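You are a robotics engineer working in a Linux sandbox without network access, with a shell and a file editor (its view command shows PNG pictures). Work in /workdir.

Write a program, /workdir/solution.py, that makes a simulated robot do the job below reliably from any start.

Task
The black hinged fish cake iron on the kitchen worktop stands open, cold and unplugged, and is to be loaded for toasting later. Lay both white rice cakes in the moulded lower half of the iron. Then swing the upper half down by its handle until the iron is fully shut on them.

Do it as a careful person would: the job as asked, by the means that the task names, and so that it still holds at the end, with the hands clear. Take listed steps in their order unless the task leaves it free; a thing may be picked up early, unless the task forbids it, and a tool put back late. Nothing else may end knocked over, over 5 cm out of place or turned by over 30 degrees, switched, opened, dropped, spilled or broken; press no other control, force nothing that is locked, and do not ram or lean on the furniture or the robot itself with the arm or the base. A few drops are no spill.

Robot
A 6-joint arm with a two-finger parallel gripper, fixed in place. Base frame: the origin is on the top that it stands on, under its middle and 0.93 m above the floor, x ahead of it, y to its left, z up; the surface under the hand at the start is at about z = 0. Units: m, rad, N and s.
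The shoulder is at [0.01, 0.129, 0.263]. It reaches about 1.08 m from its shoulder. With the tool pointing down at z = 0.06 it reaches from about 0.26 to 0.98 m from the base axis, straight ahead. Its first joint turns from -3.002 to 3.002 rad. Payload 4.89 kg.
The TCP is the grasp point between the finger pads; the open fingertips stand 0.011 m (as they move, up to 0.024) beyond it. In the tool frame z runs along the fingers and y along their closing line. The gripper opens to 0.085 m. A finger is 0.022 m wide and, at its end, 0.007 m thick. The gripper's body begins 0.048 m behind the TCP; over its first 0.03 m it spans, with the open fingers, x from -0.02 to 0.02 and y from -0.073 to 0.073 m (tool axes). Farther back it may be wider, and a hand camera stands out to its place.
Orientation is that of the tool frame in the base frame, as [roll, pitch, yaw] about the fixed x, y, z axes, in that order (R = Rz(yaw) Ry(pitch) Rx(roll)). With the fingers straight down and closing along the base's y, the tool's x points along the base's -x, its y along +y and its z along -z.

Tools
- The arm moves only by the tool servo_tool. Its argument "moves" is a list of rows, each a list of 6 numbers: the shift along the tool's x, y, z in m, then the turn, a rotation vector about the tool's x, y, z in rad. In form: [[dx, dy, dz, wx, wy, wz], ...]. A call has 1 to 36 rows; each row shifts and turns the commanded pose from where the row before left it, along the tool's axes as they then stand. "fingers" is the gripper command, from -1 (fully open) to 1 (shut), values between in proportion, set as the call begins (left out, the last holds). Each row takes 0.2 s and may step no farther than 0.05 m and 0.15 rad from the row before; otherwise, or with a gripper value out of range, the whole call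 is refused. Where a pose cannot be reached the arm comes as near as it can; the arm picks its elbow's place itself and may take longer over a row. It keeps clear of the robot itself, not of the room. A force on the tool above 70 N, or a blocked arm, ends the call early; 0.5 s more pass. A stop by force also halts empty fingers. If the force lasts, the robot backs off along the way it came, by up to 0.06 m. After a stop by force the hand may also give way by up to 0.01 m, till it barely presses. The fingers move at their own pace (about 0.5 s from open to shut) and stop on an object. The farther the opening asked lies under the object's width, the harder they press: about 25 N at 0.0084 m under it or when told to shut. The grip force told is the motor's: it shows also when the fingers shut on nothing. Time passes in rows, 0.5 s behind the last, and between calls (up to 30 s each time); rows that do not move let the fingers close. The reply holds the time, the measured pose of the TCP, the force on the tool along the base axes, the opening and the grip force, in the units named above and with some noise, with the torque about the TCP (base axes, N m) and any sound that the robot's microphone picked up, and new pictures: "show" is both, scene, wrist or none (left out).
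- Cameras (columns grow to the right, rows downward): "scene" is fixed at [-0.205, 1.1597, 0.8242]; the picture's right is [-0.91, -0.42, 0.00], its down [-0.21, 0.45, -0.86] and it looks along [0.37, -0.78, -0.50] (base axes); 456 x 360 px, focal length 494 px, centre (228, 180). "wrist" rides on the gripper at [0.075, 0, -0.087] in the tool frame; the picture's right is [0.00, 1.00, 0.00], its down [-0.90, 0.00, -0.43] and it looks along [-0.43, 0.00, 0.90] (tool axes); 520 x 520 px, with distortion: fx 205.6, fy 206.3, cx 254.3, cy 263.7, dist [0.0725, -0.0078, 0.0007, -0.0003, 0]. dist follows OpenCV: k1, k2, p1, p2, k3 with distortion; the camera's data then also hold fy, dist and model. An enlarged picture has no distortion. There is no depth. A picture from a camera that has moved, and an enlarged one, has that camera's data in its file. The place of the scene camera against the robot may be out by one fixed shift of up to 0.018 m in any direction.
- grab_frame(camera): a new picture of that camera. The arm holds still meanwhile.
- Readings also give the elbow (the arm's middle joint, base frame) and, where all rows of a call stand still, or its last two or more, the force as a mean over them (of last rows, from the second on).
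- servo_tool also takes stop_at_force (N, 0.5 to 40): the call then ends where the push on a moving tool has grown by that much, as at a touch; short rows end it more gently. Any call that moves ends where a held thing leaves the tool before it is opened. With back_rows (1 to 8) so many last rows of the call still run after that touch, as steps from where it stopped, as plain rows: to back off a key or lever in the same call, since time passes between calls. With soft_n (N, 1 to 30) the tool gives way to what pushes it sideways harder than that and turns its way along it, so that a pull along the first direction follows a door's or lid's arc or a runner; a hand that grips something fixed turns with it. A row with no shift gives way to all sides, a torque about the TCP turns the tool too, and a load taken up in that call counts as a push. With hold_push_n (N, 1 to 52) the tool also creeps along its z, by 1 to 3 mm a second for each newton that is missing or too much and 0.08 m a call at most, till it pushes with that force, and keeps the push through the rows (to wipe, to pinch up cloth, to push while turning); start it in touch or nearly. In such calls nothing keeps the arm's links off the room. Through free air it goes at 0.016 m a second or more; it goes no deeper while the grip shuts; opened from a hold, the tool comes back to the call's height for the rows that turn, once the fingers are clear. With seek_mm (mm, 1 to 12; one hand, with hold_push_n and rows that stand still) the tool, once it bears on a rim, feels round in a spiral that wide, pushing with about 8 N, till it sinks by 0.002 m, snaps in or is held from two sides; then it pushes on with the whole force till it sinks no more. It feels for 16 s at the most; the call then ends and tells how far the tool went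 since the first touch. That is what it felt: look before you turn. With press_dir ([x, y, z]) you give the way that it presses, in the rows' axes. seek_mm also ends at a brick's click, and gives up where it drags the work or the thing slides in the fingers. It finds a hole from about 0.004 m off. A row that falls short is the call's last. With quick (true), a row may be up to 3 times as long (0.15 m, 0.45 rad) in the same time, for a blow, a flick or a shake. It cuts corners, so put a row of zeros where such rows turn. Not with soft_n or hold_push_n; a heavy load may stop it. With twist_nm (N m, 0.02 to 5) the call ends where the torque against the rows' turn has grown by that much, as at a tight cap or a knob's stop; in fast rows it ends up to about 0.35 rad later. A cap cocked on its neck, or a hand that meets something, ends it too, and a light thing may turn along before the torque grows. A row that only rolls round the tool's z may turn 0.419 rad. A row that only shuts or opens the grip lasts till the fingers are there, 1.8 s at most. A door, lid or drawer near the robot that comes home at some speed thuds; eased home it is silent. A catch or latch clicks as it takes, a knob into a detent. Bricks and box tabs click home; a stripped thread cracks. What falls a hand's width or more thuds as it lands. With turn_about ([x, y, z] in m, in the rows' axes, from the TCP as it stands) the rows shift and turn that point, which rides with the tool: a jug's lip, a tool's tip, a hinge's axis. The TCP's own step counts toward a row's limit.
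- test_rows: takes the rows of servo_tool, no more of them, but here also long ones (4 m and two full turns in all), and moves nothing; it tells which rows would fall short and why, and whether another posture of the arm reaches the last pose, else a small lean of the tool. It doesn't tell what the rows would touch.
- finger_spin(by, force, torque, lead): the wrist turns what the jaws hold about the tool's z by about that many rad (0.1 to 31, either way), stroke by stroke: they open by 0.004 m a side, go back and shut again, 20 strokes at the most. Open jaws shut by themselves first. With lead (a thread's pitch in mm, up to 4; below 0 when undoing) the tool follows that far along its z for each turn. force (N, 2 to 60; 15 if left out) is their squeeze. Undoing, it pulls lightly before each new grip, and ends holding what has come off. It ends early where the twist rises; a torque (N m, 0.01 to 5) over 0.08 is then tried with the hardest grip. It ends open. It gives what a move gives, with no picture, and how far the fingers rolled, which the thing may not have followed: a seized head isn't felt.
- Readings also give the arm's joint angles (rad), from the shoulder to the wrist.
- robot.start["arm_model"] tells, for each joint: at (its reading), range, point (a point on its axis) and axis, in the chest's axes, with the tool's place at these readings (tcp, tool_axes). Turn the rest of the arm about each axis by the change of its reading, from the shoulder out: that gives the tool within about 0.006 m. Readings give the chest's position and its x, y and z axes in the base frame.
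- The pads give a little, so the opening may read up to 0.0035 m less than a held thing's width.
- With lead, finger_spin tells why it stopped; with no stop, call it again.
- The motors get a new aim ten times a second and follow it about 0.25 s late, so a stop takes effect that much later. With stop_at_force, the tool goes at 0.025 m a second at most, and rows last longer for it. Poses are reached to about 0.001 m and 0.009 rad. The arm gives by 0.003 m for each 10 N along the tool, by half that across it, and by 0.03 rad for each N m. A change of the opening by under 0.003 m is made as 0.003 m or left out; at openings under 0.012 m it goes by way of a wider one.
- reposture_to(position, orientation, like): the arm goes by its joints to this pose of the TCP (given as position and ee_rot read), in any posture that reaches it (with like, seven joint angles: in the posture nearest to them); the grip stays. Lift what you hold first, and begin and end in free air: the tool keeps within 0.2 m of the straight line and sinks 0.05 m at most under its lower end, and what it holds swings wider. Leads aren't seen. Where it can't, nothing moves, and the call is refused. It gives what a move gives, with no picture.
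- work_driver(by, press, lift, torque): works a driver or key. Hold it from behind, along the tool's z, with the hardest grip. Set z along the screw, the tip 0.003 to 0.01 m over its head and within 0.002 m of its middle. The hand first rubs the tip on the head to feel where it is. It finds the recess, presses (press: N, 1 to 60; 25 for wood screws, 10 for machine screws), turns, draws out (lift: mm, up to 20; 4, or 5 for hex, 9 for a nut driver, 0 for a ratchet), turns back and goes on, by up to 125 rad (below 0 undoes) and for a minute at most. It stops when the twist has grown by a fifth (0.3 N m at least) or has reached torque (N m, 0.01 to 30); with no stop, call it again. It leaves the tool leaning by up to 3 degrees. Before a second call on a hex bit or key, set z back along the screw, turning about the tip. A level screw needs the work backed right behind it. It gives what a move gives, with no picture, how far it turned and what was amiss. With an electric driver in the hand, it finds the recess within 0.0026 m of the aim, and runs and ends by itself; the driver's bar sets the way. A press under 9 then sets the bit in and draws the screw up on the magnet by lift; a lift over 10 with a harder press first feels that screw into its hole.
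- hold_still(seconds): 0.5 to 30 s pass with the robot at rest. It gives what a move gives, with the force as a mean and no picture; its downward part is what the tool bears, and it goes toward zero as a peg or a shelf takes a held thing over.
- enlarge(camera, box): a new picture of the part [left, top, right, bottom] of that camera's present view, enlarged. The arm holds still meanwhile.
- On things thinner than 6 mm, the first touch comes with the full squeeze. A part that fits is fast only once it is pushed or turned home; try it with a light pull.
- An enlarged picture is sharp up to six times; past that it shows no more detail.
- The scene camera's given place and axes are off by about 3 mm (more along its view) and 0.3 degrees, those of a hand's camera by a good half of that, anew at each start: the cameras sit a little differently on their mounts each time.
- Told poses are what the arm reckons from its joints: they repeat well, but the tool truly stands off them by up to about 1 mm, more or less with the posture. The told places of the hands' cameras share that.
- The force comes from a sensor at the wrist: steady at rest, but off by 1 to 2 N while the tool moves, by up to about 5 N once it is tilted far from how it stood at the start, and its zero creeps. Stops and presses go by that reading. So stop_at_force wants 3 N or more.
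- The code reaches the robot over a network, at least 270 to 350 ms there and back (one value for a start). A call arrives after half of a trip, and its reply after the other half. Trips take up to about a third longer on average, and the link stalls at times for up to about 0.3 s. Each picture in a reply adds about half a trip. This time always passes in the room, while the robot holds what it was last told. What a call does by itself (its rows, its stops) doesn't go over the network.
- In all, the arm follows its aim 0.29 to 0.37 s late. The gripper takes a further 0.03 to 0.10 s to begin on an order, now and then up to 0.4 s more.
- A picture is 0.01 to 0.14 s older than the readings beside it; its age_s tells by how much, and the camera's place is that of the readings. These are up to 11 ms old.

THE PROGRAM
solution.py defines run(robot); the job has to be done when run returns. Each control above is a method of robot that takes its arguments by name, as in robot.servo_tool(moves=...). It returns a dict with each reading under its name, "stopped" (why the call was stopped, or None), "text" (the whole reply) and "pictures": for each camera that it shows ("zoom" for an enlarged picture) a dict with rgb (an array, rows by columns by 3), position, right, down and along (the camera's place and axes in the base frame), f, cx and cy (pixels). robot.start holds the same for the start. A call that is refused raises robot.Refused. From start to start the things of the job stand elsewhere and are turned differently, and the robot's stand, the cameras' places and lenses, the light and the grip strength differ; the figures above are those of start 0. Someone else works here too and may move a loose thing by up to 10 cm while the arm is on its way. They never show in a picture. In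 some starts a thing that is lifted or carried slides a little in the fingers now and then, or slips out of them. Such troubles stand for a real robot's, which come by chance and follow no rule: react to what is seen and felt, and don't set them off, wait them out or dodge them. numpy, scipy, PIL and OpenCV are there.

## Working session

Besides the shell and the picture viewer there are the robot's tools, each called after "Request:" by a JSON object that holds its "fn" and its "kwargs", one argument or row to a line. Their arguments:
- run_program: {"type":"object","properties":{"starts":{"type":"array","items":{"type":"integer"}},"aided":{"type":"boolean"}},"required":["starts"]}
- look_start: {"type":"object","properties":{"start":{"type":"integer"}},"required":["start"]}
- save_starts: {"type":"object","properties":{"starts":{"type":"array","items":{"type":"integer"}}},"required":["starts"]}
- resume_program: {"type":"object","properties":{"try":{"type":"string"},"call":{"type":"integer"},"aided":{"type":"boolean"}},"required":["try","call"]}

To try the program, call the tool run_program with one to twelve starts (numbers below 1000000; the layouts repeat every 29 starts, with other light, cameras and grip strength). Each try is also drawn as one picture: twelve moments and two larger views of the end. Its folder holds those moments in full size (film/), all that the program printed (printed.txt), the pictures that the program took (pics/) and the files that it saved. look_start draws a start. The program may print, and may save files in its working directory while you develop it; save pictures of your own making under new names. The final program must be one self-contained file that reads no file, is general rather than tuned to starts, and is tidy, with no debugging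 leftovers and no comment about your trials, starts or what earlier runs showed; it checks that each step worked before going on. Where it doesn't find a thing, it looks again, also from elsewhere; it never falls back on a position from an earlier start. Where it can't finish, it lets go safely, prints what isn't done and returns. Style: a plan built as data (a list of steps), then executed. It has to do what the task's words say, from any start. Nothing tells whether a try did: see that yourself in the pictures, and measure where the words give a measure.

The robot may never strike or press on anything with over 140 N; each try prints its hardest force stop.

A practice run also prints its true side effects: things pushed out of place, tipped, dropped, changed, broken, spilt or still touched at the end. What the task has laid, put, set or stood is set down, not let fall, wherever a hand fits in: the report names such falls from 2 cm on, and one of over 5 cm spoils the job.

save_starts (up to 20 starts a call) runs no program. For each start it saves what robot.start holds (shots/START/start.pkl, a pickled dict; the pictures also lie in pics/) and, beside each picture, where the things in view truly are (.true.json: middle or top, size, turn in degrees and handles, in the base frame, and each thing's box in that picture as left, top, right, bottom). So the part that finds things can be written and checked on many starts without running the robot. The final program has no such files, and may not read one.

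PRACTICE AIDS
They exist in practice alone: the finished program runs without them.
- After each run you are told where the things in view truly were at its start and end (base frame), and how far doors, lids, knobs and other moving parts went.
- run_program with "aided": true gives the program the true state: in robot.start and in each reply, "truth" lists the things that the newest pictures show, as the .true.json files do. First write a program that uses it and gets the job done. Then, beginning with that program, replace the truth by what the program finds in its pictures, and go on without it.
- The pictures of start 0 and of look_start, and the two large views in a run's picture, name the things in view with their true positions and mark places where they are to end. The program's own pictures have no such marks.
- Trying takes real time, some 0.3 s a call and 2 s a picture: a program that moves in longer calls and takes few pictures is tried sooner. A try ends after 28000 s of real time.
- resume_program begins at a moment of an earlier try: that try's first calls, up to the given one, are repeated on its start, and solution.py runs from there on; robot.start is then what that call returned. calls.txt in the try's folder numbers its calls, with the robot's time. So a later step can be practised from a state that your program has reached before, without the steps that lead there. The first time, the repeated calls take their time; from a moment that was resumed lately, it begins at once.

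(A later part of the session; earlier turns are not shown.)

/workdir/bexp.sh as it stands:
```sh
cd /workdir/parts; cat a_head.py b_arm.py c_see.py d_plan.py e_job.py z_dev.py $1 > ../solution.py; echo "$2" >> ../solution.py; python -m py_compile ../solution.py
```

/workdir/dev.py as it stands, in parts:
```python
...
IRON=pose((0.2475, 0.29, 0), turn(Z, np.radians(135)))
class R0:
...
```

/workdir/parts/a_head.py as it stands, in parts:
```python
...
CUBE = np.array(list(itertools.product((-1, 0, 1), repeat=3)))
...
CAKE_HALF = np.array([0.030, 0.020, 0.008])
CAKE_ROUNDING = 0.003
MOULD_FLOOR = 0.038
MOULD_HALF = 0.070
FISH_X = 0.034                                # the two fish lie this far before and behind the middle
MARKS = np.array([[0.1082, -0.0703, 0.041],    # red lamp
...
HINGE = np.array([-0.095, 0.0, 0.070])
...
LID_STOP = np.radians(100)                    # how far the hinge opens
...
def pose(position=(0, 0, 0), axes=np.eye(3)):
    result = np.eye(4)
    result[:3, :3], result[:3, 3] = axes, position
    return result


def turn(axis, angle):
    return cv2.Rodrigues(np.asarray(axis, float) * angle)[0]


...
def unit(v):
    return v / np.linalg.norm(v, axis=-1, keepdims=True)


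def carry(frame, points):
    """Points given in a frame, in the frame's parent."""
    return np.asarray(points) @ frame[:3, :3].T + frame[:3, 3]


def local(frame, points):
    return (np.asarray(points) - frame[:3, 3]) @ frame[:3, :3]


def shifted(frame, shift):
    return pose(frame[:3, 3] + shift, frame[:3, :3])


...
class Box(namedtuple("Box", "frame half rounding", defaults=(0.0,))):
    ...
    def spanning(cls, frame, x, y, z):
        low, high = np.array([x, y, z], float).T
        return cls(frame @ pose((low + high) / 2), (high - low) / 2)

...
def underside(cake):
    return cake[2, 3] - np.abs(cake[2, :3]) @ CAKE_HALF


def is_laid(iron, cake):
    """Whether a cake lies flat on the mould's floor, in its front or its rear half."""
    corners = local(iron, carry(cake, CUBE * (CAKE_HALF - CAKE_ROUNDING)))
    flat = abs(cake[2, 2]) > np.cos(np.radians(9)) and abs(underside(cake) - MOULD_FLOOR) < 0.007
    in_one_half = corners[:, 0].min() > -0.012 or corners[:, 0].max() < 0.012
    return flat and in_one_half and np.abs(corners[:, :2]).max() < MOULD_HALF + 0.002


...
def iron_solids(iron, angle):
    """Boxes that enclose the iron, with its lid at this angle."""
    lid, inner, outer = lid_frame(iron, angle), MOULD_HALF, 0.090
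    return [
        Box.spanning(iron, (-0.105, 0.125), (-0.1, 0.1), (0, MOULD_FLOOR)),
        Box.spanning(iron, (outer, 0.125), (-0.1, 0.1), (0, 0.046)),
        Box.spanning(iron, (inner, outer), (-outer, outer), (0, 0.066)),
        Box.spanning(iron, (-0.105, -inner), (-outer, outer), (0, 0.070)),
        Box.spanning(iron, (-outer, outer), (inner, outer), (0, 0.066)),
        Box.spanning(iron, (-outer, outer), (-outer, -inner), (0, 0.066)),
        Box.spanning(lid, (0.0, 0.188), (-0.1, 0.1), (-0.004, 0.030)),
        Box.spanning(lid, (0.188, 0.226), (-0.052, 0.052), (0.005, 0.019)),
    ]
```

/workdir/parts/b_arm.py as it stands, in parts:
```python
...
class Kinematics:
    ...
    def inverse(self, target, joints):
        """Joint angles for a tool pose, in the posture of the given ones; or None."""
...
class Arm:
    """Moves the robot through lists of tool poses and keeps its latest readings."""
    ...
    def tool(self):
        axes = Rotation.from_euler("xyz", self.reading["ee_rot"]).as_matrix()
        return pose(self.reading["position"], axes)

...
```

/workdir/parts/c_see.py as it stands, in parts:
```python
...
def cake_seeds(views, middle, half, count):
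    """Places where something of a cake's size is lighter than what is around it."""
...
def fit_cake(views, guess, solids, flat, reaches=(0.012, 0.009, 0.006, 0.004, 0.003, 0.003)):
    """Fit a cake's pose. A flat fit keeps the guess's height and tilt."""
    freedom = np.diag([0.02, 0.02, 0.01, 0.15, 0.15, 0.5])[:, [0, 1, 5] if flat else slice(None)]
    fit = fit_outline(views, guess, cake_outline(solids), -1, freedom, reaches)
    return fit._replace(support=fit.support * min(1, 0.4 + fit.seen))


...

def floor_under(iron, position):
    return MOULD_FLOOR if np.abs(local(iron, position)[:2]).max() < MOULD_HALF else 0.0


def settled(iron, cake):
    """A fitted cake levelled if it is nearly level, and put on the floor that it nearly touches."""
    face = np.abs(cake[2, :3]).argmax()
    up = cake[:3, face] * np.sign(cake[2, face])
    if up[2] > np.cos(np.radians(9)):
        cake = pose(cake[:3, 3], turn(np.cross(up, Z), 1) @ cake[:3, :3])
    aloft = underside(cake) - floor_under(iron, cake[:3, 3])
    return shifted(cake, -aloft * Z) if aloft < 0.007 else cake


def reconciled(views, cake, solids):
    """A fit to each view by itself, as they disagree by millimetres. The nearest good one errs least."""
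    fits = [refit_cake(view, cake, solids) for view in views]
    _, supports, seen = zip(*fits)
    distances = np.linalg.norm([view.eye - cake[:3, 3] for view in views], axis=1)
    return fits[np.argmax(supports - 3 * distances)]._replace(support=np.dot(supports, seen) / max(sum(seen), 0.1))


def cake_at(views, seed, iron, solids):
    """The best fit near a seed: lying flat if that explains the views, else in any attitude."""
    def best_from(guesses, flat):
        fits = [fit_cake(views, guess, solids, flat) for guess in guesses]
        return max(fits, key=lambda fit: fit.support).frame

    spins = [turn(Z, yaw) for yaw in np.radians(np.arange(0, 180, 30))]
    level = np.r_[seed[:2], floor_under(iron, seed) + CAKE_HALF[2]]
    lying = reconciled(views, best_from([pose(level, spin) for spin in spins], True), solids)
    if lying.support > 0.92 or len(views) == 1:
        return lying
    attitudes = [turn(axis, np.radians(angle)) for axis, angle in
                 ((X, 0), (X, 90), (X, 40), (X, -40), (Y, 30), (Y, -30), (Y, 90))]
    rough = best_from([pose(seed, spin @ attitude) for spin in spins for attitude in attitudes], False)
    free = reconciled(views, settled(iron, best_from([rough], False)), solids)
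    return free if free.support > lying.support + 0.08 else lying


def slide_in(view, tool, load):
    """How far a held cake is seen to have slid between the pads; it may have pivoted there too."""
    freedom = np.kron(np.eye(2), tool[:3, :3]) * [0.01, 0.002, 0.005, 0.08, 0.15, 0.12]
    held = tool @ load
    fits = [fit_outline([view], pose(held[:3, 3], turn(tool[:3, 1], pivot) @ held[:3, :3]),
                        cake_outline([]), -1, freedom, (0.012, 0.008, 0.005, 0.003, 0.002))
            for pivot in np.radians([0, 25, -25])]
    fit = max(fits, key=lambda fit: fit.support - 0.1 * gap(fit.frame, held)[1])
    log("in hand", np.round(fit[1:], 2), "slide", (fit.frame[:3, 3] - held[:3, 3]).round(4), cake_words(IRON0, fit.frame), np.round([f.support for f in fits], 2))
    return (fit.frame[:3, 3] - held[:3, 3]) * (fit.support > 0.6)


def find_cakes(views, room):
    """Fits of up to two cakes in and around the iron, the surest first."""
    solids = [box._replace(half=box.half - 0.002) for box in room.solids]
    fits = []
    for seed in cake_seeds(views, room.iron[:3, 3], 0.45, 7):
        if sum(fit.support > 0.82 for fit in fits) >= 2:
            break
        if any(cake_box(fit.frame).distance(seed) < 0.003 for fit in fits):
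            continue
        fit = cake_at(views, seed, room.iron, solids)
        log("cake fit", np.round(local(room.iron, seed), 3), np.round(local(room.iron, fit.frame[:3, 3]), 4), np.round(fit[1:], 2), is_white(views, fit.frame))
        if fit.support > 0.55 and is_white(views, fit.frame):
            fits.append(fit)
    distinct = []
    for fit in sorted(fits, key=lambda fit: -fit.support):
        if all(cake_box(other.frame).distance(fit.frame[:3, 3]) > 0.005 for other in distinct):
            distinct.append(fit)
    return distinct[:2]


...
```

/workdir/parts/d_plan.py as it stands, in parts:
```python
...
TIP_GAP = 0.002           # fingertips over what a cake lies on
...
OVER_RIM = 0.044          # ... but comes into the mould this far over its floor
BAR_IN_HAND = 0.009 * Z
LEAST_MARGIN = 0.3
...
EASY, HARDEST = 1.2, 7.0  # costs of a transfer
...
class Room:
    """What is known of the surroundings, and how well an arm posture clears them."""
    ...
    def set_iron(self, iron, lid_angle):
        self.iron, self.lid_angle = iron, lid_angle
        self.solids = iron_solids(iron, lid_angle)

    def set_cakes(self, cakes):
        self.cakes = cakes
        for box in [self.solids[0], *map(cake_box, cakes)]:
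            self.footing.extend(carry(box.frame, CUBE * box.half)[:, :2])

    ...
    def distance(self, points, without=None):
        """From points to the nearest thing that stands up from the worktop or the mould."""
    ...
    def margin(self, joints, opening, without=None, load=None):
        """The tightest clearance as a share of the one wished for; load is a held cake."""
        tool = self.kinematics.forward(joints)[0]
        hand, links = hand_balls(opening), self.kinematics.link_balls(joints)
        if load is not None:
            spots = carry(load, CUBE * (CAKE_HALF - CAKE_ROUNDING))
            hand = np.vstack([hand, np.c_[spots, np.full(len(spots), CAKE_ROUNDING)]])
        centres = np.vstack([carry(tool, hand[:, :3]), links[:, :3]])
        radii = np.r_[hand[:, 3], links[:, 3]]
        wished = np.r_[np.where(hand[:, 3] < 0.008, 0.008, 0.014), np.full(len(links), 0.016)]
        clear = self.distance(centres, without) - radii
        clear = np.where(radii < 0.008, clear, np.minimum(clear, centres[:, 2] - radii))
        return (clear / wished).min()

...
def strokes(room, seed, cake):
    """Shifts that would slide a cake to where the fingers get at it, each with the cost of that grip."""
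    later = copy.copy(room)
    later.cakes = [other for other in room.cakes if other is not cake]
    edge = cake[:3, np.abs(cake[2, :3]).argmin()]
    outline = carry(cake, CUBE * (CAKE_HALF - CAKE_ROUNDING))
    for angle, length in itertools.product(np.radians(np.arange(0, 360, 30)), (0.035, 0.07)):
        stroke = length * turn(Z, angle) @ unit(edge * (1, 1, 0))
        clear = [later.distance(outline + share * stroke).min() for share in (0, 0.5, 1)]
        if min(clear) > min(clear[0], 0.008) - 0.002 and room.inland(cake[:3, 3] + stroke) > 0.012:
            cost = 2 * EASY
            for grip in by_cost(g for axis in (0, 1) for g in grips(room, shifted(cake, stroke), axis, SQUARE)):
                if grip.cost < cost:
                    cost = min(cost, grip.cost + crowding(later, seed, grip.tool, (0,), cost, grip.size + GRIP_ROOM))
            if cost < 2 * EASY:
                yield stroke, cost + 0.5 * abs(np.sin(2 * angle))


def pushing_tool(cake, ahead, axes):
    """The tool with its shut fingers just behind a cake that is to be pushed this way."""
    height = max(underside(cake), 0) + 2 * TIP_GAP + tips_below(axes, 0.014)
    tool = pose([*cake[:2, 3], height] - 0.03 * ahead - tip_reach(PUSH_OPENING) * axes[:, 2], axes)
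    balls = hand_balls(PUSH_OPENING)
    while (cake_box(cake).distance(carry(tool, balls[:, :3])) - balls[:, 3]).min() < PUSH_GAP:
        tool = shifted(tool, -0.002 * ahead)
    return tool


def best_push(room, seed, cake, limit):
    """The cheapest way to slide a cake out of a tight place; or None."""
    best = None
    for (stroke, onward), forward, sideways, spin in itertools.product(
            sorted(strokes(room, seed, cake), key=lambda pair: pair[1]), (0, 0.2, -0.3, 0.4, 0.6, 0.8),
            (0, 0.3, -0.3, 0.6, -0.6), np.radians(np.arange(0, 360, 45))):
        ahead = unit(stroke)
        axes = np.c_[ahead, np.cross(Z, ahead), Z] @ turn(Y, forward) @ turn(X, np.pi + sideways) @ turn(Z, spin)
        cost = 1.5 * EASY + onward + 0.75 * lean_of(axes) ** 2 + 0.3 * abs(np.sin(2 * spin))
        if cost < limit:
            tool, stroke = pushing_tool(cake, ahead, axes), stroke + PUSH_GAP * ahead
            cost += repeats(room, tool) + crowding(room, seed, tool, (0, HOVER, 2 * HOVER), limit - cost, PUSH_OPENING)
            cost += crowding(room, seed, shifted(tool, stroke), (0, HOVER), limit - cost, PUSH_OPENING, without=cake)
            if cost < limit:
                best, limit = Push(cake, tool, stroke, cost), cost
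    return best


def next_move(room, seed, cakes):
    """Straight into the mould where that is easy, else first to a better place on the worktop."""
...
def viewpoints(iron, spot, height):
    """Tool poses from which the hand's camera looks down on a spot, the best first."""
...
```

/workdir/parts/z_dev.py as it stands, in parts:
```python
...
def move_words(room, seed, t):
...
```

Request:
{"fn": "run_program", "kwargs": {
  "starts": [53],
  "aided": true
}}

```text
start 53: the program ran to its end; ended at 105 s after 53 calls; force stops 0; side effects: none; picture: runs/023_start53/film.png
truly, at the start (base frame, m): rice cake middle [0.342, 0.427, 0.008], turned -131.0 degrees; fish cake iron top [0.247, 0.29, 0.038], turned -135.0 degrees; rice cake middle [0.327, 0.519, 0.008], turned -162.0 degrees; fish cake iron lid middle [0.333, 0.205, 0.168], turned to 100.0 degrees (shut 0.0, open 100.0)
truly, at the end (base frame, m): rice cake middle [0.342, 0.427, 0.008], turned -131.0 degrees; fish cake iron top [0.248, 0.289, 0.038], turned -134.0 degrees; rice cake middle [0.327, 0.519, 0.008], turned -162.0 degrees; fish cake iron lid middle [0.334, 0.204, 0.168], turned to 100.0 degrees (shut 0.0, open 100.0); fish cake iron middle [0.24, 0.296, 0.035], turned -134.0 degrees; fish cake iron bake button middle [0.129, 0.32, 0.042], slid to -0.0 (shut 0.0, open 0.003); fish cake iron cord middle [0.401, 0.215, 0.03]; electric kettle middle [0.5, 0.302, 0.092], turned -135.0 degrees; kettle lid middle [0.504, 0.306, 0.174], turned -135.0 degrees; kettle base middle [0.504, 0.306, 0.006], turned -135.0 degrees; toaster oven door middle [0.364, 0.05, 0.123], turned to -0.0 degrees (shut 0.0, open 88.0); kettle base cord middle [0.516, 0.418,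 0.008]; electric kettle switch middle [0.556, 0.358, 0.029], turned to 0.1 degrees (shut 0.0, open 18.0); toaster oven timer dial middle [0.228, -0.074, 0.08], turned to 0.0 degrees (shut 0.0, open 270.0); toaster oven heat dial middle [0.228, -0.074, 0.16], turned to 0.0 degrees (shut 0.0, open 210.0); toaster oven crumb tray middle [0.427, -0.022, 0.023], slid to 0.0 (shut 0.0, open 0.15)
truly, parts that move: fish cake iron lid turns from 0 (shut) to 100 (open) degrees: 100 at the start, 100 to 100 on the way, 100 at the end; fish cake iron bake button slides from 0 (shut) to 3 (open) mm: -0 at the start, -0 to -0 on the way, -0 at the end; toaster oven door turns from 0 (shut) to 88 (open) degrees: -0 at the start, -0 to -0 on the way, -0 at the end; electric kettle switch turns from 0 (shut) to 18 (open) degrees: 0.1 at the start, 0.1 to 0.1 on the way, 0.1 at the end; toaster oven heat dial turns from 0 (shut) to 210 (open) degrees: 0 at the start, 0 to 0 on the way, 0 at the end; toaster oven timer dial turns from 0 (shut) to 270 (open) degrees: 0 at the start, 0 to 0 on the way, 0 at the end; toaster oven crumb tray slides from 0 (shut) to 150 (open) mm: 0 at the start, 0 to 0 on the way, 0 at the end
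0.03 0 tip z 0.038 [0.3, -0.4, 0.2] 0.0
0.03 -0.078 tip z 0.0578 [-0.1, -0.2, 0.9] 0.0
0.03 -0.086 tip z 0.0577 [0.3, 0.0, 1.4] 0.0
0.03 -0.07 tip z 0.0577 [-0.1, -0.2, 0.6] 0.0
0.03 -0.062 tip z 0.0523 [0.1, 0.0, 0.6] 0.0
0.03 0.08 tip z 0.0578 [0.2, 0.0, 0.9] 0.0
0.08 0 tip z 0.0577 [0.1, -0.3, 0.5] 0.0
0.08 -0.05 tip z 0.0576 [0.1, -0.4, 0.8] 0.0
0.07 0 tip z 0.0576 [0.0, 0.2, 1.2] 0.0
0.062 0 tip z 0.0517 [0.4, 0.1, 0.7] 0.0
```

```bash
cd /workdir && rm -rf parts_v2 && cp -r parts parts_v2 && python - <<'EOF'
import re
def sub(f,a,b):
    s=open('parts/'+f).read(); assert s.count(a)==1,(f,a,s.count(a)); open('parts/'+f,'w').write(s.replace(a,b))
sub('a_head.py',"MOULD_FLOOR = 0.038\n","MOULD_FLOOR = 0.038\nMOULD_RIM = 0.058\n")
sub('a_head.py',"""        Box.spanning(iron, (inner, outer), (-outer, outer), (0, 0.066)),
        Box.spanning(iron, (-0.105, -inner), (-outer, outer), (0, 0.070)),
        Box.spanning(iron, (-outer, outer), (inner, outer), (0, 0.066)),
        Box.spanning(iron, (-outer, outer), (-outer, -inner), (0, 0.066)),
""","""        Box.spanning(iron, (inner, outer), (-outer, outer), (0, MOULD_RIM)),
        Box.spanning(iron, (-0.105, -inner), (-outer, outer), (0, HINGE[2])),
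        Box.spanning(iron, (-outer, outer), (inner, outer), (0, MOULD_RIM)),
        Box.spanning(iron, (-outer, outer), (-outer, -inner), (0, MOULD_RIM)),
""")
sub('a_head.py','''def is_laid(iron, cake):
''','''def upward(cake):
    """The normal of a cake's most level face."""
    face = np.abs(cake[2, :3]).argmax()
    return cake[:3, face] * np.sign(cake[2, face])


def leans(cake):
    return upward(cake)[2] < np.cos(np.radians(12))


def floor_under(iron, position):
    return MOULD_FLOOR if np.abs(local(iron, position)[:2]).max() < MOULD_HALF else 0.0


def is_laid(iron, cake):
''')
sub('a_head.py',"flat = abs(cake[2, 2]) > np.cos(np.radians(9)) and abs(underside(cake) - MOULD_FLOOR) < 0.007",
 "flat = not leans(cake) and abs(cake[2, 3] - CAKE_HALF[2] - MOULD_FLOOR) < 0.007")
sub('c_see.py','''def floor_under(iron, position):
    return MOULD_FLOOR if np.abs(local(iron, position)[:2]).max() < MOULD_HALF else 0.0


''','')
sub('c_see.py','''    face = np.abs(cake[2, :3]).argmax()
    up = cake[:3, face] * np.sign(cake[2, face])
    if up[2] > np.cos(np.radians(9)):
        cake = pose(cake[:3, 3], turn(np.cross(up, Z), 1) @ cake[:3, :3])
''','''    if not leans(cake):
        cake = pose(cake[:3, 3], turn(np.cross(upward(cake), Z), 1) @ cake[:3, :3])
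''')
s=open('parts/c_see.py').read()
a=s.index('def cake_at(');b=s.index('def slide_in(')
s=s[:a]+'''def beside_iron(position, solids):
    return min(box.distance(position) for box in solids) < 0.04


def cake_at(views, seed, iron, solids):
    """The best fit near a seed: lying flat, else propped on the iron, else in any attitude."""
    def best_from(guesses, flat):
        return max((fit_cake(views, guess, solids, flat) for guess in guesses), key=lambda fit: fit.support)

    def tipped(*angles):
        return [turn(axis, np.radians(angle)) for axis, angle in angles]

    spins = tipped(*((Z, yaw) for yaw in range(0, 180, 30)))
    level = np.r_[seed[:2], floor_under(iron, seed) + CAKE_HALF[2]]
    flat = best_from([pose(level, spin) for spin in spins], True)
    lying = reconciled(views, flat.frame, solids)
    if len(views) == 1:
        return lying
    if flat.support < 0.96 and beside_iron(level, solids):
        propped = best_from([shifted(flat.frame, CAKE_HALF[2] * Z) @ pose(axes=tilt)
                             for tilt in tipped((Y, 22), (Y, -22), (X, 32), (X, -32))], False)
        if leans(propped.frame) and propped.support > max(flat.support, 0.9) + 0.04:
            return reconciled(views, settled(iron, propped.frame), solids)
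    if lying.support > 0.92:
        return lying
    attitudes = tipped((X, 0), (X, 90), (X, 40), (X, -40), (Y, 30), (Y, -30), (Y, 90))
    rough = best_from([pose(seed, spin @ attitude) for spin in spins for attitude in attitudes], False)
    free = reconciled(views, settled(iron, best_from([rough.frame], False).frame), solids)
    rests = underside(free.frame) < 0.02 or beside_iron(free.frame[:3, 3], solids)
    return free if rests and free.support > lying.support + 0.08 else lying


'''+s[b:]
s=s.replace("cake_seeds(views, room.iron[:3, 3], 0.45, 7)","cake_seeds(views, room.iron[:3, 3], 0.42, 7)")
open('parts/c_see.py','w').write(s)
sub('d_plan.py',"BAR_IN_HAND = ","SAG = 0.008               # a held cake may slide down this far\nBAR_IN_HAND = ")
sub('d_plan.py',"spots = carry(load, CUBE * (CAKE_HALF - CAKE_ROUNDING))\n","spots = carry(load, CUBE * (CAKE_HALF - CAKE_ROUNDING)) - SAG * tool[2, :3]\n")
sub('d_plan.py','''    """Shifts that would slide a cake to where the fingers get at it, each with the cost of that grip."""
    later = copy.copy(room)
''','''    """Ways to slide a cake off the mould's rim, or to where the fingers get at it.

    Each is a shift, the height over which the fingertips go, and the cost of the grip afterwards.
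    """
    if leans(cake) and floor_under(room.iron, cake[:3, 3]):
        yield 0.02 * unit(upward(cake) * (1, 1, 0)), MOULD_RIM + TIP_GAP, 0.0
        return
    later = copy.copy(room)
''')
sub('d_plan.py',"yield stroke, cost + 0.5 * abs(np.sin(2 * angle))","yield stroke, max(underside(cake), 0), cost + 0.5 * abs(np.sin(2 * angle))")
sub('d_plan.py',"def pushing_tool(cake, ahead, axes):","def pushing_tool(cake, ahead, floor, axes):")
sub('d_plan.py',"height = max(underside(cake), 0) + 2 * TIP_GAP","height = floor + 2 * TIP_GAP")
sub('d_plan.py',"for (stroke, onward), forward,","for (stroke, floor, onward), forward,")
sub('d_plan.py',"key=lambda pair: pair[1])","key=lambda way: way[-1])")
sub('d_plan.py',"pushing_tool(cake, ahead, axes), stroke","pushing_tool(cake, ahead, floor, axes), stroke")
EOF
python t19.py -r 2>&1 | tail -30
```

```text
189
runs/022_start53 15 1.3s ['[0.1 2.2 0. ] yaw0 tilt0/0 s1.00', '[ 0.9  1.9 -2.6] yaw1 tilt0/0 s1.00'] [([0.269, 0.383, 0.066], -126.0, 0), ([0.272, 0.267, 0.046], -135.0, 0)]
runs/022_start55 14 8.1s ['[-2.2  2.9  0. ] yaw-1 tilt0/0 s1.00', '[330.4 254.9 -26. ] yaw88 tilt90/0 s0.59'] [([0.271, 0.266, 0.046], 45.0, 0), ([0.117, 0.32, -0.91], -137.0, 90)]
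[  1.7904   3.338  418.1013]
```

```bash
cd /workdir && python - <<'EOF'
s=open('parts/c_see.py').read()
a="return free if rests and free.support > lying.support + 0.08 else lying"
assert a in s
open('parts/c_see.py','w').write(s.replace(a,"return free if rests and free.support > max(lying.support + 0.08, 0.7) else lying"))
EOF
cat > t26.py <<'EOF'
from dev import *
exec(open('parts/z_dev.py').read().split('def xyy')[1].join(['def xyy','']))
arm=Arm(R0(0));K=arm.kinematics
seed=K.inverse(next(viewpoints(IRON,carry(IRON,(0.05,0,0)),0.21)),arm.joints)
def leaning(x,y,yaw,ax):
    R=turn(Z,np.radians(yaw))@turn(Y,np.radians(-21)) if ax==0 else turn(Z,np.radians(yaw))@turn(Y,np.radians(-33))@turn(Z,np.pi/2)
    c=IRON@pose((x,y,0.056),R);return settled(IRON,shifted(c,(0.038-underside(c))*Z))
for name,c,o in [('front-left',leaning(.0435,-.042,-75,0),(-.034,0)),('front-left',leaning(.0435,-.042,-90,0),None),('rear-left',leaning(-.02,-.046,-90,0),(.034,0)),('rear-left',leaning(-.045,-.046,-90,0),(.034,0)),
    ('rear-left',leaning(-.045,-.046,-90,0),None),('front',leaning(.055,-.02,0,1),(-.034,0)),('front',leaning(.055,-.035,0,1),None),('left W',leaning(.03,-.055,-90,1),None),('left W',leaning(-.03,-.055,-90,1),(.034,0)),('rear',leaning(-.055,-.01,180,1),None),('right',leaning(.04,.045,90,0),(-.034,0))]:
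    room=Room(K);room.set_iron(IRON,LID_STOP)
    cakes=[c]+([IRON@pose((*o,0.046),turn(Z,np.pi/2))] if o else [])
    room.footing+=list(carry(IRON,[(0.11,-0.2,0),(-0.03,-0.19,0)])[:,:2])
    room.set_cakes(cakes);t0=time.time()
    m=next_move(room,seed,[c]);p=best_push(room,seed,c,HARDEST)
    print(name,is_laid(IRON,c),m and move_words(room,seed,m),'|',p and move_words(room,seed,p),round(time.time()-t0,1))
EOF
python t26.py
```

```text
front-left False (0.043,-0.042,0.056,-75) L22 m1.0/1.2 >(0.034,-0.000,0.046,-90) c0.2 | (0.043,-0.042,0.056,-75) PUSH lean21 m0.9 >(0.037,-0.016,0.056,-75) c2.1 0.8
front-left False (0.043,-0.042,0.056,-90) L22 m1.5/0.8 >(-0.034,-0.000,0.046,-90) tilt10 c0.9 | (0.043,-0.042,0.056,-90) PUSH lean24 m0.9 >(0.043,-0.015,0.056,-90) c2.1 0.6
rear-left False (-0.020,-0.046,0.056,-90) L38 m0.8/1.5 >(-0.034,-0.000,0.046,-90) c1.0 | (-0.020,-0.046,0.056,-90) PUSH lean24 m1.1 >(-0.020,-0.019,0.056,-90) c2.1 0.5
rear-left False (-0.045,-0.046,0.056,-90) L44 m1.5/1.5 >(-0.034,-0.000,0.046,-90) c0.8 | (-0.045,-0.046,0.056,-90) PUSH lean36 m0.9 >(-0.045,-0.019,0.056,-90) c2.2 0.4
rear-left False (-0.045,-0.046,0.056,-90) L44 m1.6/1.5 >(-0.034,-0.000,0.046,-90) c0.8 | (-0.045,-0.046,0.056,-90) PUSH lean36 m0.9 >(-0.045,-0.019,0.056,-90) c2.2 0.5
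front False (0.055,-0.020,0.056,-90) L0 off10 m0.6/1.8 >(-0.002,-0.178,0.008,68) c2.0 | (0.055,-0.020,0.056,-90) PUSH lean21 m0.9 >(0.028,-0.020,0.056,-90) c2.1 7.5
front False (0.055,-0.035,0.056,-90) PUSH lean21 m0.9 >(0.028,-0.035,0.056,-90) c2.1 | (0.055,-0.035,0.056,-90) PUSH lean21 m0.9 >(0.028,-0.035,0.056,-90) c2.1 3.6
left W False (0.030,-0.055,0.056,0) W36 m1.1/1.2 >(0.030,-0.179,0.008,22) c1.0 | (0.030,-0.055,0.056,0) PUSH lean21 m0.9 >(0.030,-0.028,0.056,0) c2.1 3.0
left W False (-0.030,-0.055,0.056,0) W40 m1.1/1.2 >(0.004,-0.179,0.008,22) c1.0 | (-0.030,-0.055,0.056,0) PUSH lean24 m1.0 >(-0.030,-0.028,0.056,0) c2.1 2.7
rear False (-0.055,-0.010,0.056,90) L40 m1.0/2.0 >(0.036,-0.180,0.008,68) tilt10 c2.3 | None 6.0
right False (0.040,0.045,0.056,-90) L22 m1.1/1.2 >(0.034,-0.000,0.046,-90) c0.1 | (0.040,0.045,0.056,-90) PUSH lean21 m0.9 >(0.040,0.018,0.056,-90) c2.1 0.7
```

```bash
cd /workdir && sh bexp.sh exp7.py "EDGES = [0.062, 0.075, 0.052, 0.066, 0.055]"
```

```text
(no output)
```

Request:
{"fn": "run_program", "kwargs": {
  "starts": [59,51,55,53,36,58],
  "aided": true
}}

```text
start 59: the program ran to its end; ended at 254 s after 125 calls; force stops 0; side effects: none; picture: runs/024_start59/film.png
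truly, at the start (base frame, m): rice cake middle [0.304, 0.445, 0.008], turned -135.0 degrees; fish cake iron top [0.247, 0.29, 0.038], turned -135.0 degrees; rice cake middle [0.39, 0.404, 0.008], turned -95.0 degrees; fish cake iron lid middle [0.333, 0.205, 0.168], turned to 100.0 degrees (shut 0.0, open 100.0)
truly, at the end (base frame, m): rice cake middle [0.274, 0.26, 0.046], turned -135.0 degrees; fish cake iron top [0.247, 0.29, 0.038], turned -135.0 degrees; rice cake middle [0.222, 0.311, 0.046], turned -135.0 degrees; fish cake iron lid middle [0.244, 0.294, 0.078], turned to -0.0 degrees (shut 0.0, open 100.0); fish cake iron bake button middle [0.129, 0.323, 0.042], slid to -0.0 (shut 0.0, open 0.003); fish cake iron middle [0.24, 0.297, 0.035], turned -135.0 degrees; fish cake iron cord middle [0.4, 0.215, 0.03]; kettle lid middle [0.504, 0.306, 0.174], turned -135.0 degrees; toaster oven door middle [0.364, 0.05, 0.123], turned to -0.0 degrees (shut 0.0, open 88.0); electric kettle middle [0.5, 0.302, 0.092], turned -135.0 degrees; fish cake iron plug middle [0.445, 0.177, 0.015], turned -135.0 degrees; kettle base middle [0.504, 0.306, 0.006], turned -135.0 degrees; kettle base cord middle [0.516, 0.418, 0.008]; electric kettle switch middle [0.556, 0.358, 0.029], turned to 0.1 degrees (shut 0.0, open 18.0); toaster oven heat dial middle [0.228, -0.074, 0.16], turned to 0.0 degrees (shut 0.0, open 210.0); toaster oven timer dial middle [0.228, -0.074, 0.08], turned to 0.0 degrees (shut 0.0, open 270.0)
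truly, parts that move: fish cake iron lid turns from 0 (shut) to 100 (open) degrees: 100 at the start, -0 to 100 on the way, -0 at the end; fish cake iron bake button slides from 0 (shut) to 3 (open) mm: -0 at the start, -0 to -0 on the way, -0 at the end; toaster oven door turns from 0 (shut) to 88 (open) degrees: -0 at the start, -0 to -0 on the way, -0 at the end; electric kettle switch turns from 0 (shut) to 18 (open) degrees: 0.1 at the start, 0.1 to 0.1 on the way, 0.1 at the end; toaster oven heat dial turns from 0 (shut) to 210 (open) degrees: 0 at the start, 0 to 0 on the way, 0 at the end; toaster oven timer dial turns from 0 (shut) to 270 (open) degrees: 0 at the start, 0 to 0 on the way, 0 at the end; toaster oven crumb tray slides from 0 (shut) to 150 (open) mm: 0 at the start, 0 to 0 on the way, 0 at the end
done: find the iron and the rice cakes
DROP at [ 0.044 -0.055  0.085] laid 0
  trouble: the rice cake slipped out
done: lay the first rice cake in the mould
done: lay the second rice cake in the mould
done: swing the lid shut by its handle and take the hand clear

start 51: the program ran to its end; ended at 208 s after 99 calls; force stops 0; side effects: none; picture: runs/024_start51/film.png
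truly, at the start (base frame, m): rice cake middle [0.366, 0.403, 0.008], turned -86.0 degrees; fish cake iron top [0.247, 0.29, 0.038], turned -135.0 degrees; rice cake middle [0.366, 0.555, 0.008], turned 39.0 degrees; fish cake iron lid middle [0.333, 0.205, 0.168], turned to 100.0 degrees (shut 0.0, open 100.0); kettle lid middle [0.504, 0.306, 0.174], turned -135.0 degrees; toaster oven door middle [0.364, 0.05, 0.123], turned to -0.0 degrees (shut 0.0, open 88.0); fish cake iron cord middle [0.4, 0.215, 0.03]; fish cake iron middle [0.24, 0.297, 0.035], turned -135.0 degrees; electric kettle middle [0.5, 0.302, 0.092], turned -135.0 degrees; fish cake iron bake button middle [0.129, 0.323, 0.042], slid to -0.0 (shut 0.0, open 0.003); toaster oven heat dial middle [0.228, -0.074, 0.16], turned to 0.0 degrees (shut 0.0, open 210.0); kettle base middle [0.504, 0.306, 0.006], turned -135.0 degrees; left wall cupboard door middle [0.467, 0.171, 0.76], turned to 0.0 degrees (shut 0.0, open 92.0); electric kettle switch middle [0.556, 0.358, 0.029], turned to 0.1 degrees (shut 0.0, open 18.0); kettle base cord middle [0.516, 0.418, 0.008]
truly, at the end (base frame, m): rice cake middle [0.221, 0.316, 0.046], turned -135.0 degrees; fish cake iron top [0.247, 0.29, 0.038], turned -135.0 degrees; rice cake middle [0.242, 0.27, 0.046], turned 46.0 degrees; fish cake iron lid middle [0.244, 0.294, 0.078], turned to -0.0 degrees (shut 0.0, open 100.0); fish cake iron bake button middle [0.129, 0.323, 0.042], slid to -0.0 (shut 0.0, open 0.003); fish cake iron middle [0.24, 0.297, 0.035], turned -135.0 degrees; fish cake iron cord middle [0.4, 0.215, 0.03]; kettle lid middle [0.504, 0.306, 0.174], turned -135.0 degrees; toaster oven door middle [0.364, 0.05, 0.123], turned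 to -0.0 degrees (shut 0.0, open 88.0); electric kettle middle [0.5, 0.302, 0.092], turned -135.0 degrees; fish cake iron plug middle [0.445, 0.177, 0.015], turned -135.0 degrees; kettle base middle [0.504, 0.306, 0.006], turned -135.0 degrees; kettle base cord middle [0.516, 0.418, 0.008]; electric kettle switch middle [0.556, 0.358, 0.029], turned to 0.1 degrees (shut 0.0, open 18.0); toaster oven heat dial middle [0.228, -0.074, 0.16], turned to 0.0 degrees (shut 0.0, open 210.0); toaster oven timer dial middle [0.228, -0.074, 0.08], turned to 0.0 degrees (shut 0.0, open 270.0)
truly, parts that move: fish cake iron lid turns from 0 (shut) to 100 (open) degrees: 100 at the start, -0 to 100 on the way, -0 at the end; toaster oven door turns from 0 (shut) to 88 (open) degrees: -0 at the start, -0 to -0 on the way, -0 at the end; fish cake iron bake button slides from 0 (shut) to 3 (open) mm: -0 at the start, -0 to -0 on the way, -0 at the end; toaster oven heat dial turns from 0 (shut) to 210 (open) degrees: 0 at the start, 0 to 0 on the way, 0 at the end; left wall cupboard door turns from 0 (shut) to 92 (open) degrees: 0 at the start, 0 to 0 on the way, 0 at the end; electric kettle switch turns from 0 (shut) to 18 (open) degrees: 0.1 at the start, 0.1 to 0.1 on the way, 0.1 at the end; toaster oven timer dial turns from 0 (shut) to 270 (open) degrees: 0 at the start, 0 to 0 on the way, 0 at the end; toaster oven crumb tray slides from 0 (shut) to 150 (open) mm: 0 at the start, 0 to 0 on the way, 0 at the end
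done: find the iron and the rice cakes
DROP at [-0.016 -0.051  0.087] laid 0
  trouble: the rice cake slipped out
  trouble: the fingers met something beside the rice cake
done: lay the first rice cake in the mould
done: lay the second rice cake in the mould
done: swing the lid shut by its handle and take the hand clear

start 55: the program ran to its end; ended at 215 s after 99 calls; force stops 0; side effects: none; picture: runs/024_start55/film.png
truly, at the start (base frame, m): rice cake middle [0.369, 0.403, 0.008], turned -7.0 degrees; fish cake iron top [0.247, 0.29, 0.038], turned -135.0 degrees; rice cake middle [0.3, 0.48, 0.008], turned -82.0 degrees; fish cake iron lid middle [0.333, 0.205, 0.168], turned to 100.0 degrees (shut 0.0, open 100.0); kettle lid middle [0.504, 0.306, 0.174], turned -135.0 degrees; fish cake iron middle [0.24, 0.297, 0.035], turned -135.0 degrees; fish cake iron bake button middle [0.129, 0.323, 0.042], slid to -0.0 (shut 0.0, open 0.003); left wall cupboard door middle [0.467, 0.171, 0.76], turned to 0.0 degrees (shut 0.0, open 92.0)
truly, at the end (base frame, m): rice cake middle [0.271, 0.267, 0.046], turned 45.0 degrees; fish cake iron top [0.247, 0.29, 0.038], turned -135.0 degrees; rice cake middle [0.223, 0.315, 0.046], turned -134.0 degrees; fish cake iron lid middle [0.244, 0.294, 0.078], turned to -0.0 degrees (shut 0.0, open 100.0); fish cake iron bake button middle [0.129, 0.323, 0.042], slid to -0.0 (shut 0.0, open 0.003); fish cake iron middle [0.24, 0.297, 0.035], turned -135.0 degrees; fish cake iron cord middle [0.4, 0.215, 0.03]; kettle lid middle [0.504, 0.306, 0.174], turned -135.0 degrees; toaster oven door middle [0.364, 0.05, 0.123], turned to -0.0 degrees (shut 0.0, open 88.0); electric kettle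 middle [0.5, 0.302, 0.092], turned -135.0 degrees; fish cake iron plug middle [0.445, 0.177, 0.015], turned -135.0 degrees; kettle base middle [0.504, 0.306, 0.006], turned -135.0 degrees; kettle base cord middle [0.516, 0.418, 0.008]; electric kettle switch middle [0.556, 0.358, 0.029], turned to 0.1 degrees (shut 0.0, open 18.0); toaster oven heat dial middle [0.228, -0.074, 0.16], turned to 0.0 degrees (shut 0.0, open 210.0); toaster oven timer dial middle [0.228, -0.074, 0.08], turned to 0.0 degrees (shut 0.0, open 270.0)
truly, parts that move: fish cake iron lid turns from 0 (shut) to 100 (open) degrees: 100 at the start, -0 to 100 on the way, -0 at the end; fish cake iron bake button slides from 0 (shut) to 3 (open) mm: -0 at the start, -0 to -0 on the way, -0 at the end; left wall cupboard door turns from 0 (shut) to 92 (open) degrees: 0 at the start, 0 to 0 on the way, 0 at the end; toaster oven door turns from 0 (shut) to 88 (open) degrees: -0 at the start, -0 to -0 on the way, -0 at the end; electric kettle switch turns from 0 (shut) to 18 (open) degrees: 0.1 at the start, 0.1 to 0.1 on the way, 0.1 at the end; toaster oven heat dial turns from 0 (shut) to 210 (open) degrees: 0 at the start, 0 to 0 on the way, 0 at the end; toaster oven timer dial turns from 0 (shut) to 270 (open) degrees: 0 at the start, 0 to 0 on the way, 0 at the end; toaster oven crumb tray slides from 0 (shut) to 150 (open) mm: 0 at the start, 0 to 0 on the way, 0 at the end
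done: find the iron and the rice cakes
  trouble: the rice cake is no longer where it was seen
done: lay the first rice cake in the mould
DROP at [ 0.055 -0.073  0.087] laid 1
  trouble: the rice cake slipped out
done: lay the second rice cake in the mould
done: swing the lid shut by its handle and take the hand clear

start 53: the program ran to its end; ended at 213 s after 109 calls; force stops 0; side effects: none; picture: runs/024_start53/film.png
truly, at the start (base frame, m): rice cake middle [0.342, 0.427, 0.008], turned -131.0 degrees; fish cake iron top [0.247, 0.29, 0.038], turned -135.0 degrees; rice cake middle [0.327, 0.519, 0.008], turned -162.0 degrees; fish cake iron lid middle [0.333, 0.205, 0.168], turned to 100.0 degrees (shut 0.0, open 100.0)
truly, at the end (base frame, m): rice cake middle [0.224, 0.316, 0.046], turned -135.0 degrees; fish cake iron top [0.247, 0.29, 0.038], turned -135.0 degrees; rice cake middle [0.272, 0.267, 0.046], turned -135.0 degrees; fish cake iron lid middle [0.244, 0.294, 0.078], turned to -0.0 degrees (shut 0.0, open 100.0); fish cake iron bake button middle [0.129, 0.323, 0.042], slid to -0.0 (shut 0.0, open 0.003); fish cake iron middle [0.24, 0.297, 0.035], turned -135.0 degrees; fish cake iron cord middle [0.4, 0.215, 0.03]; kettle lid middle [0.504, 0.306, 0.174], turned -135.0 degrees; toaster oven door middle [0.364, 0.05, 0.123], turned to -0.0 degrees (shut 0.0, open 88.0); electric kettle middle [0.5, 0.302, 0.092], turned -135.0 degrees; fish cake iron plug middle [0.445, 0.177, 0.015], turned -135.0 degrees; kettle base middle [0.504, 0.306, 0.006], turned -135.0 degrees; kettle base cord middle [0.516, 0.418, 0.008]; electric kettle switch middle [0.556, 0.358, 0.029], turned to 0.1 degrees (shut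 0.0, open 18.0); toaster oven heat dial middle [0.228, -0.074, 0.16], turned to 0.0 degrees (shut 0.0, open 210.0); toaster oven timer dial middle [0.228, -0.074, 0.08], turned to 0.0 degrees (shut 0.0, open 270.0)
truly, parts that move: fish cake iron lid turns from 0 (shut) to 100 (open) degrees: 100 at the start, -0 to 100 on the way, -0 at the end; fish cake iron bake button slides from 0 (shut) to 3 (open) mm: -0 at the start, -0 to -0 on the way, -0 at the end; toaster oven door turns from 0 (shut) to 88 (open) degrees: -0 at the start, -0 to -0 on the way, -0 at the end; electric kettle switch turns from 0 (shut) to 18 (open) degrees: 0.1 at the start, 0.1 to 0.1 on the way, 0.1 at the end; toaster oven heat dial turns from 0 (shut) to 210 (open) degrees: 0 at the start, 0 to 0 on the way, 0 at the end; toaster oven timer dial turns from 0 (shut) to 270 (open) degrees: 0 at the start, 0 to 0 on the way, 0 at the end; toaster oven crumb tray slides from 0 (shut) to 150 (open) mm: 0 at the start, 0 to 0 on the way, 0 at the end
done: find the iron and the rice cakes
done: lay the first rice cake in the mould
DROP at [ 0.045 -0.05   0.084] laid 1
  trouble: the rice cake slipped out
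done: lay the second rice cake in the mould
done: swing the lid shut by its handle and take the hand clear

start 36: the program ran to its end; ended at 251 s after 117 calls; force stops 0; side effects: none; picture: runs/024_start36/film.png
truly, at the start (base frame, m): rice cake middle [0.332, 0.426, 0.008], turned -93.0 degrees; fish cake iron top [0.247, 0.29, 0.038], turned -135.0 degrees; rice cake middle [0.354, 0.516, 0.008], turned -135.0 degrees; fish cake iron lid middle [0.333, 0.205, 0.168], turned to 100.0 degrees (shut 0.0, open 100.0); kettle lid middle [0.504, 0.306, 0.174], turned -135.0 degrees; toaster oven door middle [0.364, 0.05, 0.123], turned to -0.0 degrees (shut 0.0, open 88.0); fish cake iron cord middle [0.4, 0.215, 0.03]; fish cake iron middle [0.24, 0.297, 0.035], turned -135.0 degrees; electric kettle middle [0.5, 0.302, 0.092], turned -135.0 degrees; fish cake iron bake button middle [0.129, 0.323, 0.042], slid to -0.0 (shut 0.0, open 0.003); toaster oven heat dial middle [0.228, -0.074, 0.16], turned to 0.0 degrees (shut 0.0, open 210.0); kettle base middle [0.504, 0.306, 0.006], turned -135.0 degrees; left wall cupboard door middle [0.467, 0.171, 0.76], turned to 0.0 degrees (shut 0.0, open 92.0); electric kettle switch middle [0.556, 0.358, 0.029], turned to 0.1 degrees (shut 0.0, open 18.0); kettle base cord middle [0.516, 0.418, 0.008]
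truly, at the end (base frame, m): rice cake middle [0.226, 0.311, 0.046], turned -135.0 degrees; fish cake iron top [0.247, 0.289, 0.038], turned -135.0 degrees; rice cake middle [0.274, 0.263, 0.046], turned -135.0 degrees; fish cake iron lid middle [0.243, 0.293, 0.078], turned to -0.0 degrees (shut 0.0, open 100.0); fish cake iron bake button middle [0.129, 0.322, 0.042], slid to -0.0 (shut 0.0, open 0.003); fish cake iron middle [0.24, 0.296, 0.035], turned -135.0 degrees; fish cake iron cord middle [0.4, 0.215, 0.03]; kettle lid middle [0.504, 0.306, 0.174], turned -135.0 degrees; toaster oven door middle [0.364, 0.05, 0.123], turned to -0.0 degrees (shut 0.0, open 88.0); electric kettle middle [0.5, 0.302, 0.092], turned -135.0 degrees; fish cake iron plug middle [0.445, 0.177, 0.015], turned -135.0 degrees; kettle base middle [0.504, 0.306, 0.006], turned -135.0 degrees; kettle base cord middle [0.516, 0.418, 0.008]; electric kettle switch middle [0.556, 0.358, 0.029], turned to 0.1 degrees (shut 0.0, open 18.0); toaster oven heat dial middle [0.228, -0.074, 0.16], turned to 0.0 degrees (shut 0.0, open 210.0); toaster oven timer dial middle [0.228, -0.074, 0.08], turned to 0.0 degrees (shut 0.0, open 270.0)
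truly, parts that move: fish cake iron lid turns from 0 (shut) to 100 (open) degrees: 100 at the start, -0 to 100 on the way, -0 at the end; toaster oven door turns from 0 (shut) to 88 (open) degrees: -0 at the start, -0 to -0 on the way, -0 at the end; fish cake iron bake button slides from 0 (shut) to 3 (open) mm: -0 at the start, -0 to -0 on the way, -0 at the end; toaster oven heat dial turns from 0 (shut) to 210 (open) degrees: 0 at the start, 0 to 0 on the way, 0 at the end; left wall cupboard door turns from 0 (shut) to 92 (open) degrees: 0 at the start, 0 to 0 on the way, 0 at the end; electric kettle switch turns from 0 (shut) to 18 (open) degrees: 0.1 at the start, 0.1 to 0.1 on the way, 0.1 at the end; toaster oven timer dial turns from 0 (shut) to 270 (open) degrees: 0 at the start, 0 to 0 on the way, 0 at the end; toaster oven crumb tray slides from 0 (shut) to 150 (open) mm: 0 at the start, 0 to 0 on the way, 0 at the end
done: find the iron and the rice cakes
DROP at [-0.011 -0.062  0.085] laid 0
  trouble: the rice cake slipped out
  trouble: the rice cake is no longer where it was seen
done: lay the first rice cake in the mould
done: lay the second rice cake in the mould
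done: swing the lid shut by its handle and take the hand clear

start 58: the program ran to its end; ended at 177 s after 85 calls; force stops 0; side effects: none; picture: runs/024_start58/film.png
truly, at the start (base frame, m): rice cake middle [0.332, 0.457, 0.008], turned 180.0 degrees; fish cake iron top [0.247, 0.29, 0.038], turned -135.0 degrees; rice cake middle [0.416, 0.384, 0.008], turned 41.0 degrees; fish cake iron lid middle [0.333, 0.205, 0.168], turned to 100.0 degrees (shut 0.0, open 100.0); kettle lid middle [0.504, 0.306, 0.174], turned -135.0 degrees; electric kettle middle [0.5, 0.302, 0.092], turned -135.0 degrees; fish cake iron middle [0.24, 0.297, 0.035], turned -135.0 degrees; fish cake iron bake button middle [0.129, 0.323, 0.042], slid to -0.0 (shut 0.0, open 0.003); kettle base cord middle [0.516, 0.418, 0.008]; electric kettle switch middle [0.556, 0.358, 0.029], turned to 0.1 degrees (shut 0.0, open 18.0); fish cake iron cord middle [0.4, 0.215, 0.03]; kettle base middle [0.504, 0.306, 0.006], turned -135.0 degrees
truly, at the end (base frame, m): rice cake middle [0.272, 0.266, 0.046], turned -135.0 degrees; fish cake iron top [0.247, 0.29, 0.038], turned -135.0 degrees; rice cake middle [0.224, 0.315, 0.046], turned -136.0 degrees; fish cake iron lid middle [0.244, 0.294, 0.078], turned to -0.0 degrees (shut 0.0, open 100.0); fish cake iron bake button middle [0.129, 0.323, 0.042], slid to -0.0 (shut 0.0, open 0.003); fish cake iron middle [0.24, 0.297, 0.035], turned -135.0 degrees; fish cake iron cord middle [0.4, 0.215, 0.03]; kettle lid middle [0.504, 0.306, 0.174], turned -135.0 degrees; electric kettle middle [0.5, 0.302, 0.092], turned -135.0 degrees; toaster oven door middle [0.364, 0.05, 0.123], turned to -0.0 degrees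 (shut 0.0, open 88.0); fish cake iron plug middle [0.445, 0.177, 0.015], turned -135.0 degrees; kettle base middle [0.504, 0.306, 0.006], turned -135.0 degrees; kettle base cord middle [0.516, 0.418, 0.008]; electric kettle switch middle [0.556, 0.358, 0.029], turned to 0.1 degrees (shut 0.0, open 18.0); toaster oven heat dial middle [0.228, -0.074, 0.16], turned to 0.0 degrees (shut 0.0, open 210.0); toaster oven timer dial middle [0.228, -0.074, 0.08], turned to 0.0 degrees (shut 0.0, open 270.0)
truly, parts that move: fish cake iron lid turns from 0 (shut) to 100 (open) degrees: 100 at the start, -0 to 100 on the way, -0 at the end; fish cake iron bake button slides from 0 (shut) to 3 (open) mm: -0 at the start, -0 to -0 on the way, -0 at the end; electric kettle switch turns from 0 (shut) to 18 (open) degrees: 0.1 at the start, 0.1 to 0.1 on the way, 0.1 at the end; toaster oven door turns from 0 (shut) to 88 (open) degrees: -0 at the start, -0 to -0 on the way, -0 at the end; toaster oven heat dial turns from 0 (shut) to 210 (open) degrees: 0 at the start, 0 to 0 on the way, 0 at the end; toaster oven timer dial turns from 0 (shut) to 270 (open) degrees: 0 at the start, 0 to 0 on the way, 0 at the end; toaster oven crumb tray slides from 0 (shut) to 150 (open) mm: 0 at the start, 0 to 0 on the way, 0 at the end
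done: find the iron and the rice cakes
done: lay the first rice cake in the mould
DROP at [ 0.011 -0.065  0.085] laid 1
  trouble: the rice cake slipped out
done: lay the second rice cake in the mould
done: swing the lid shut by its handle and take the hand clear
```

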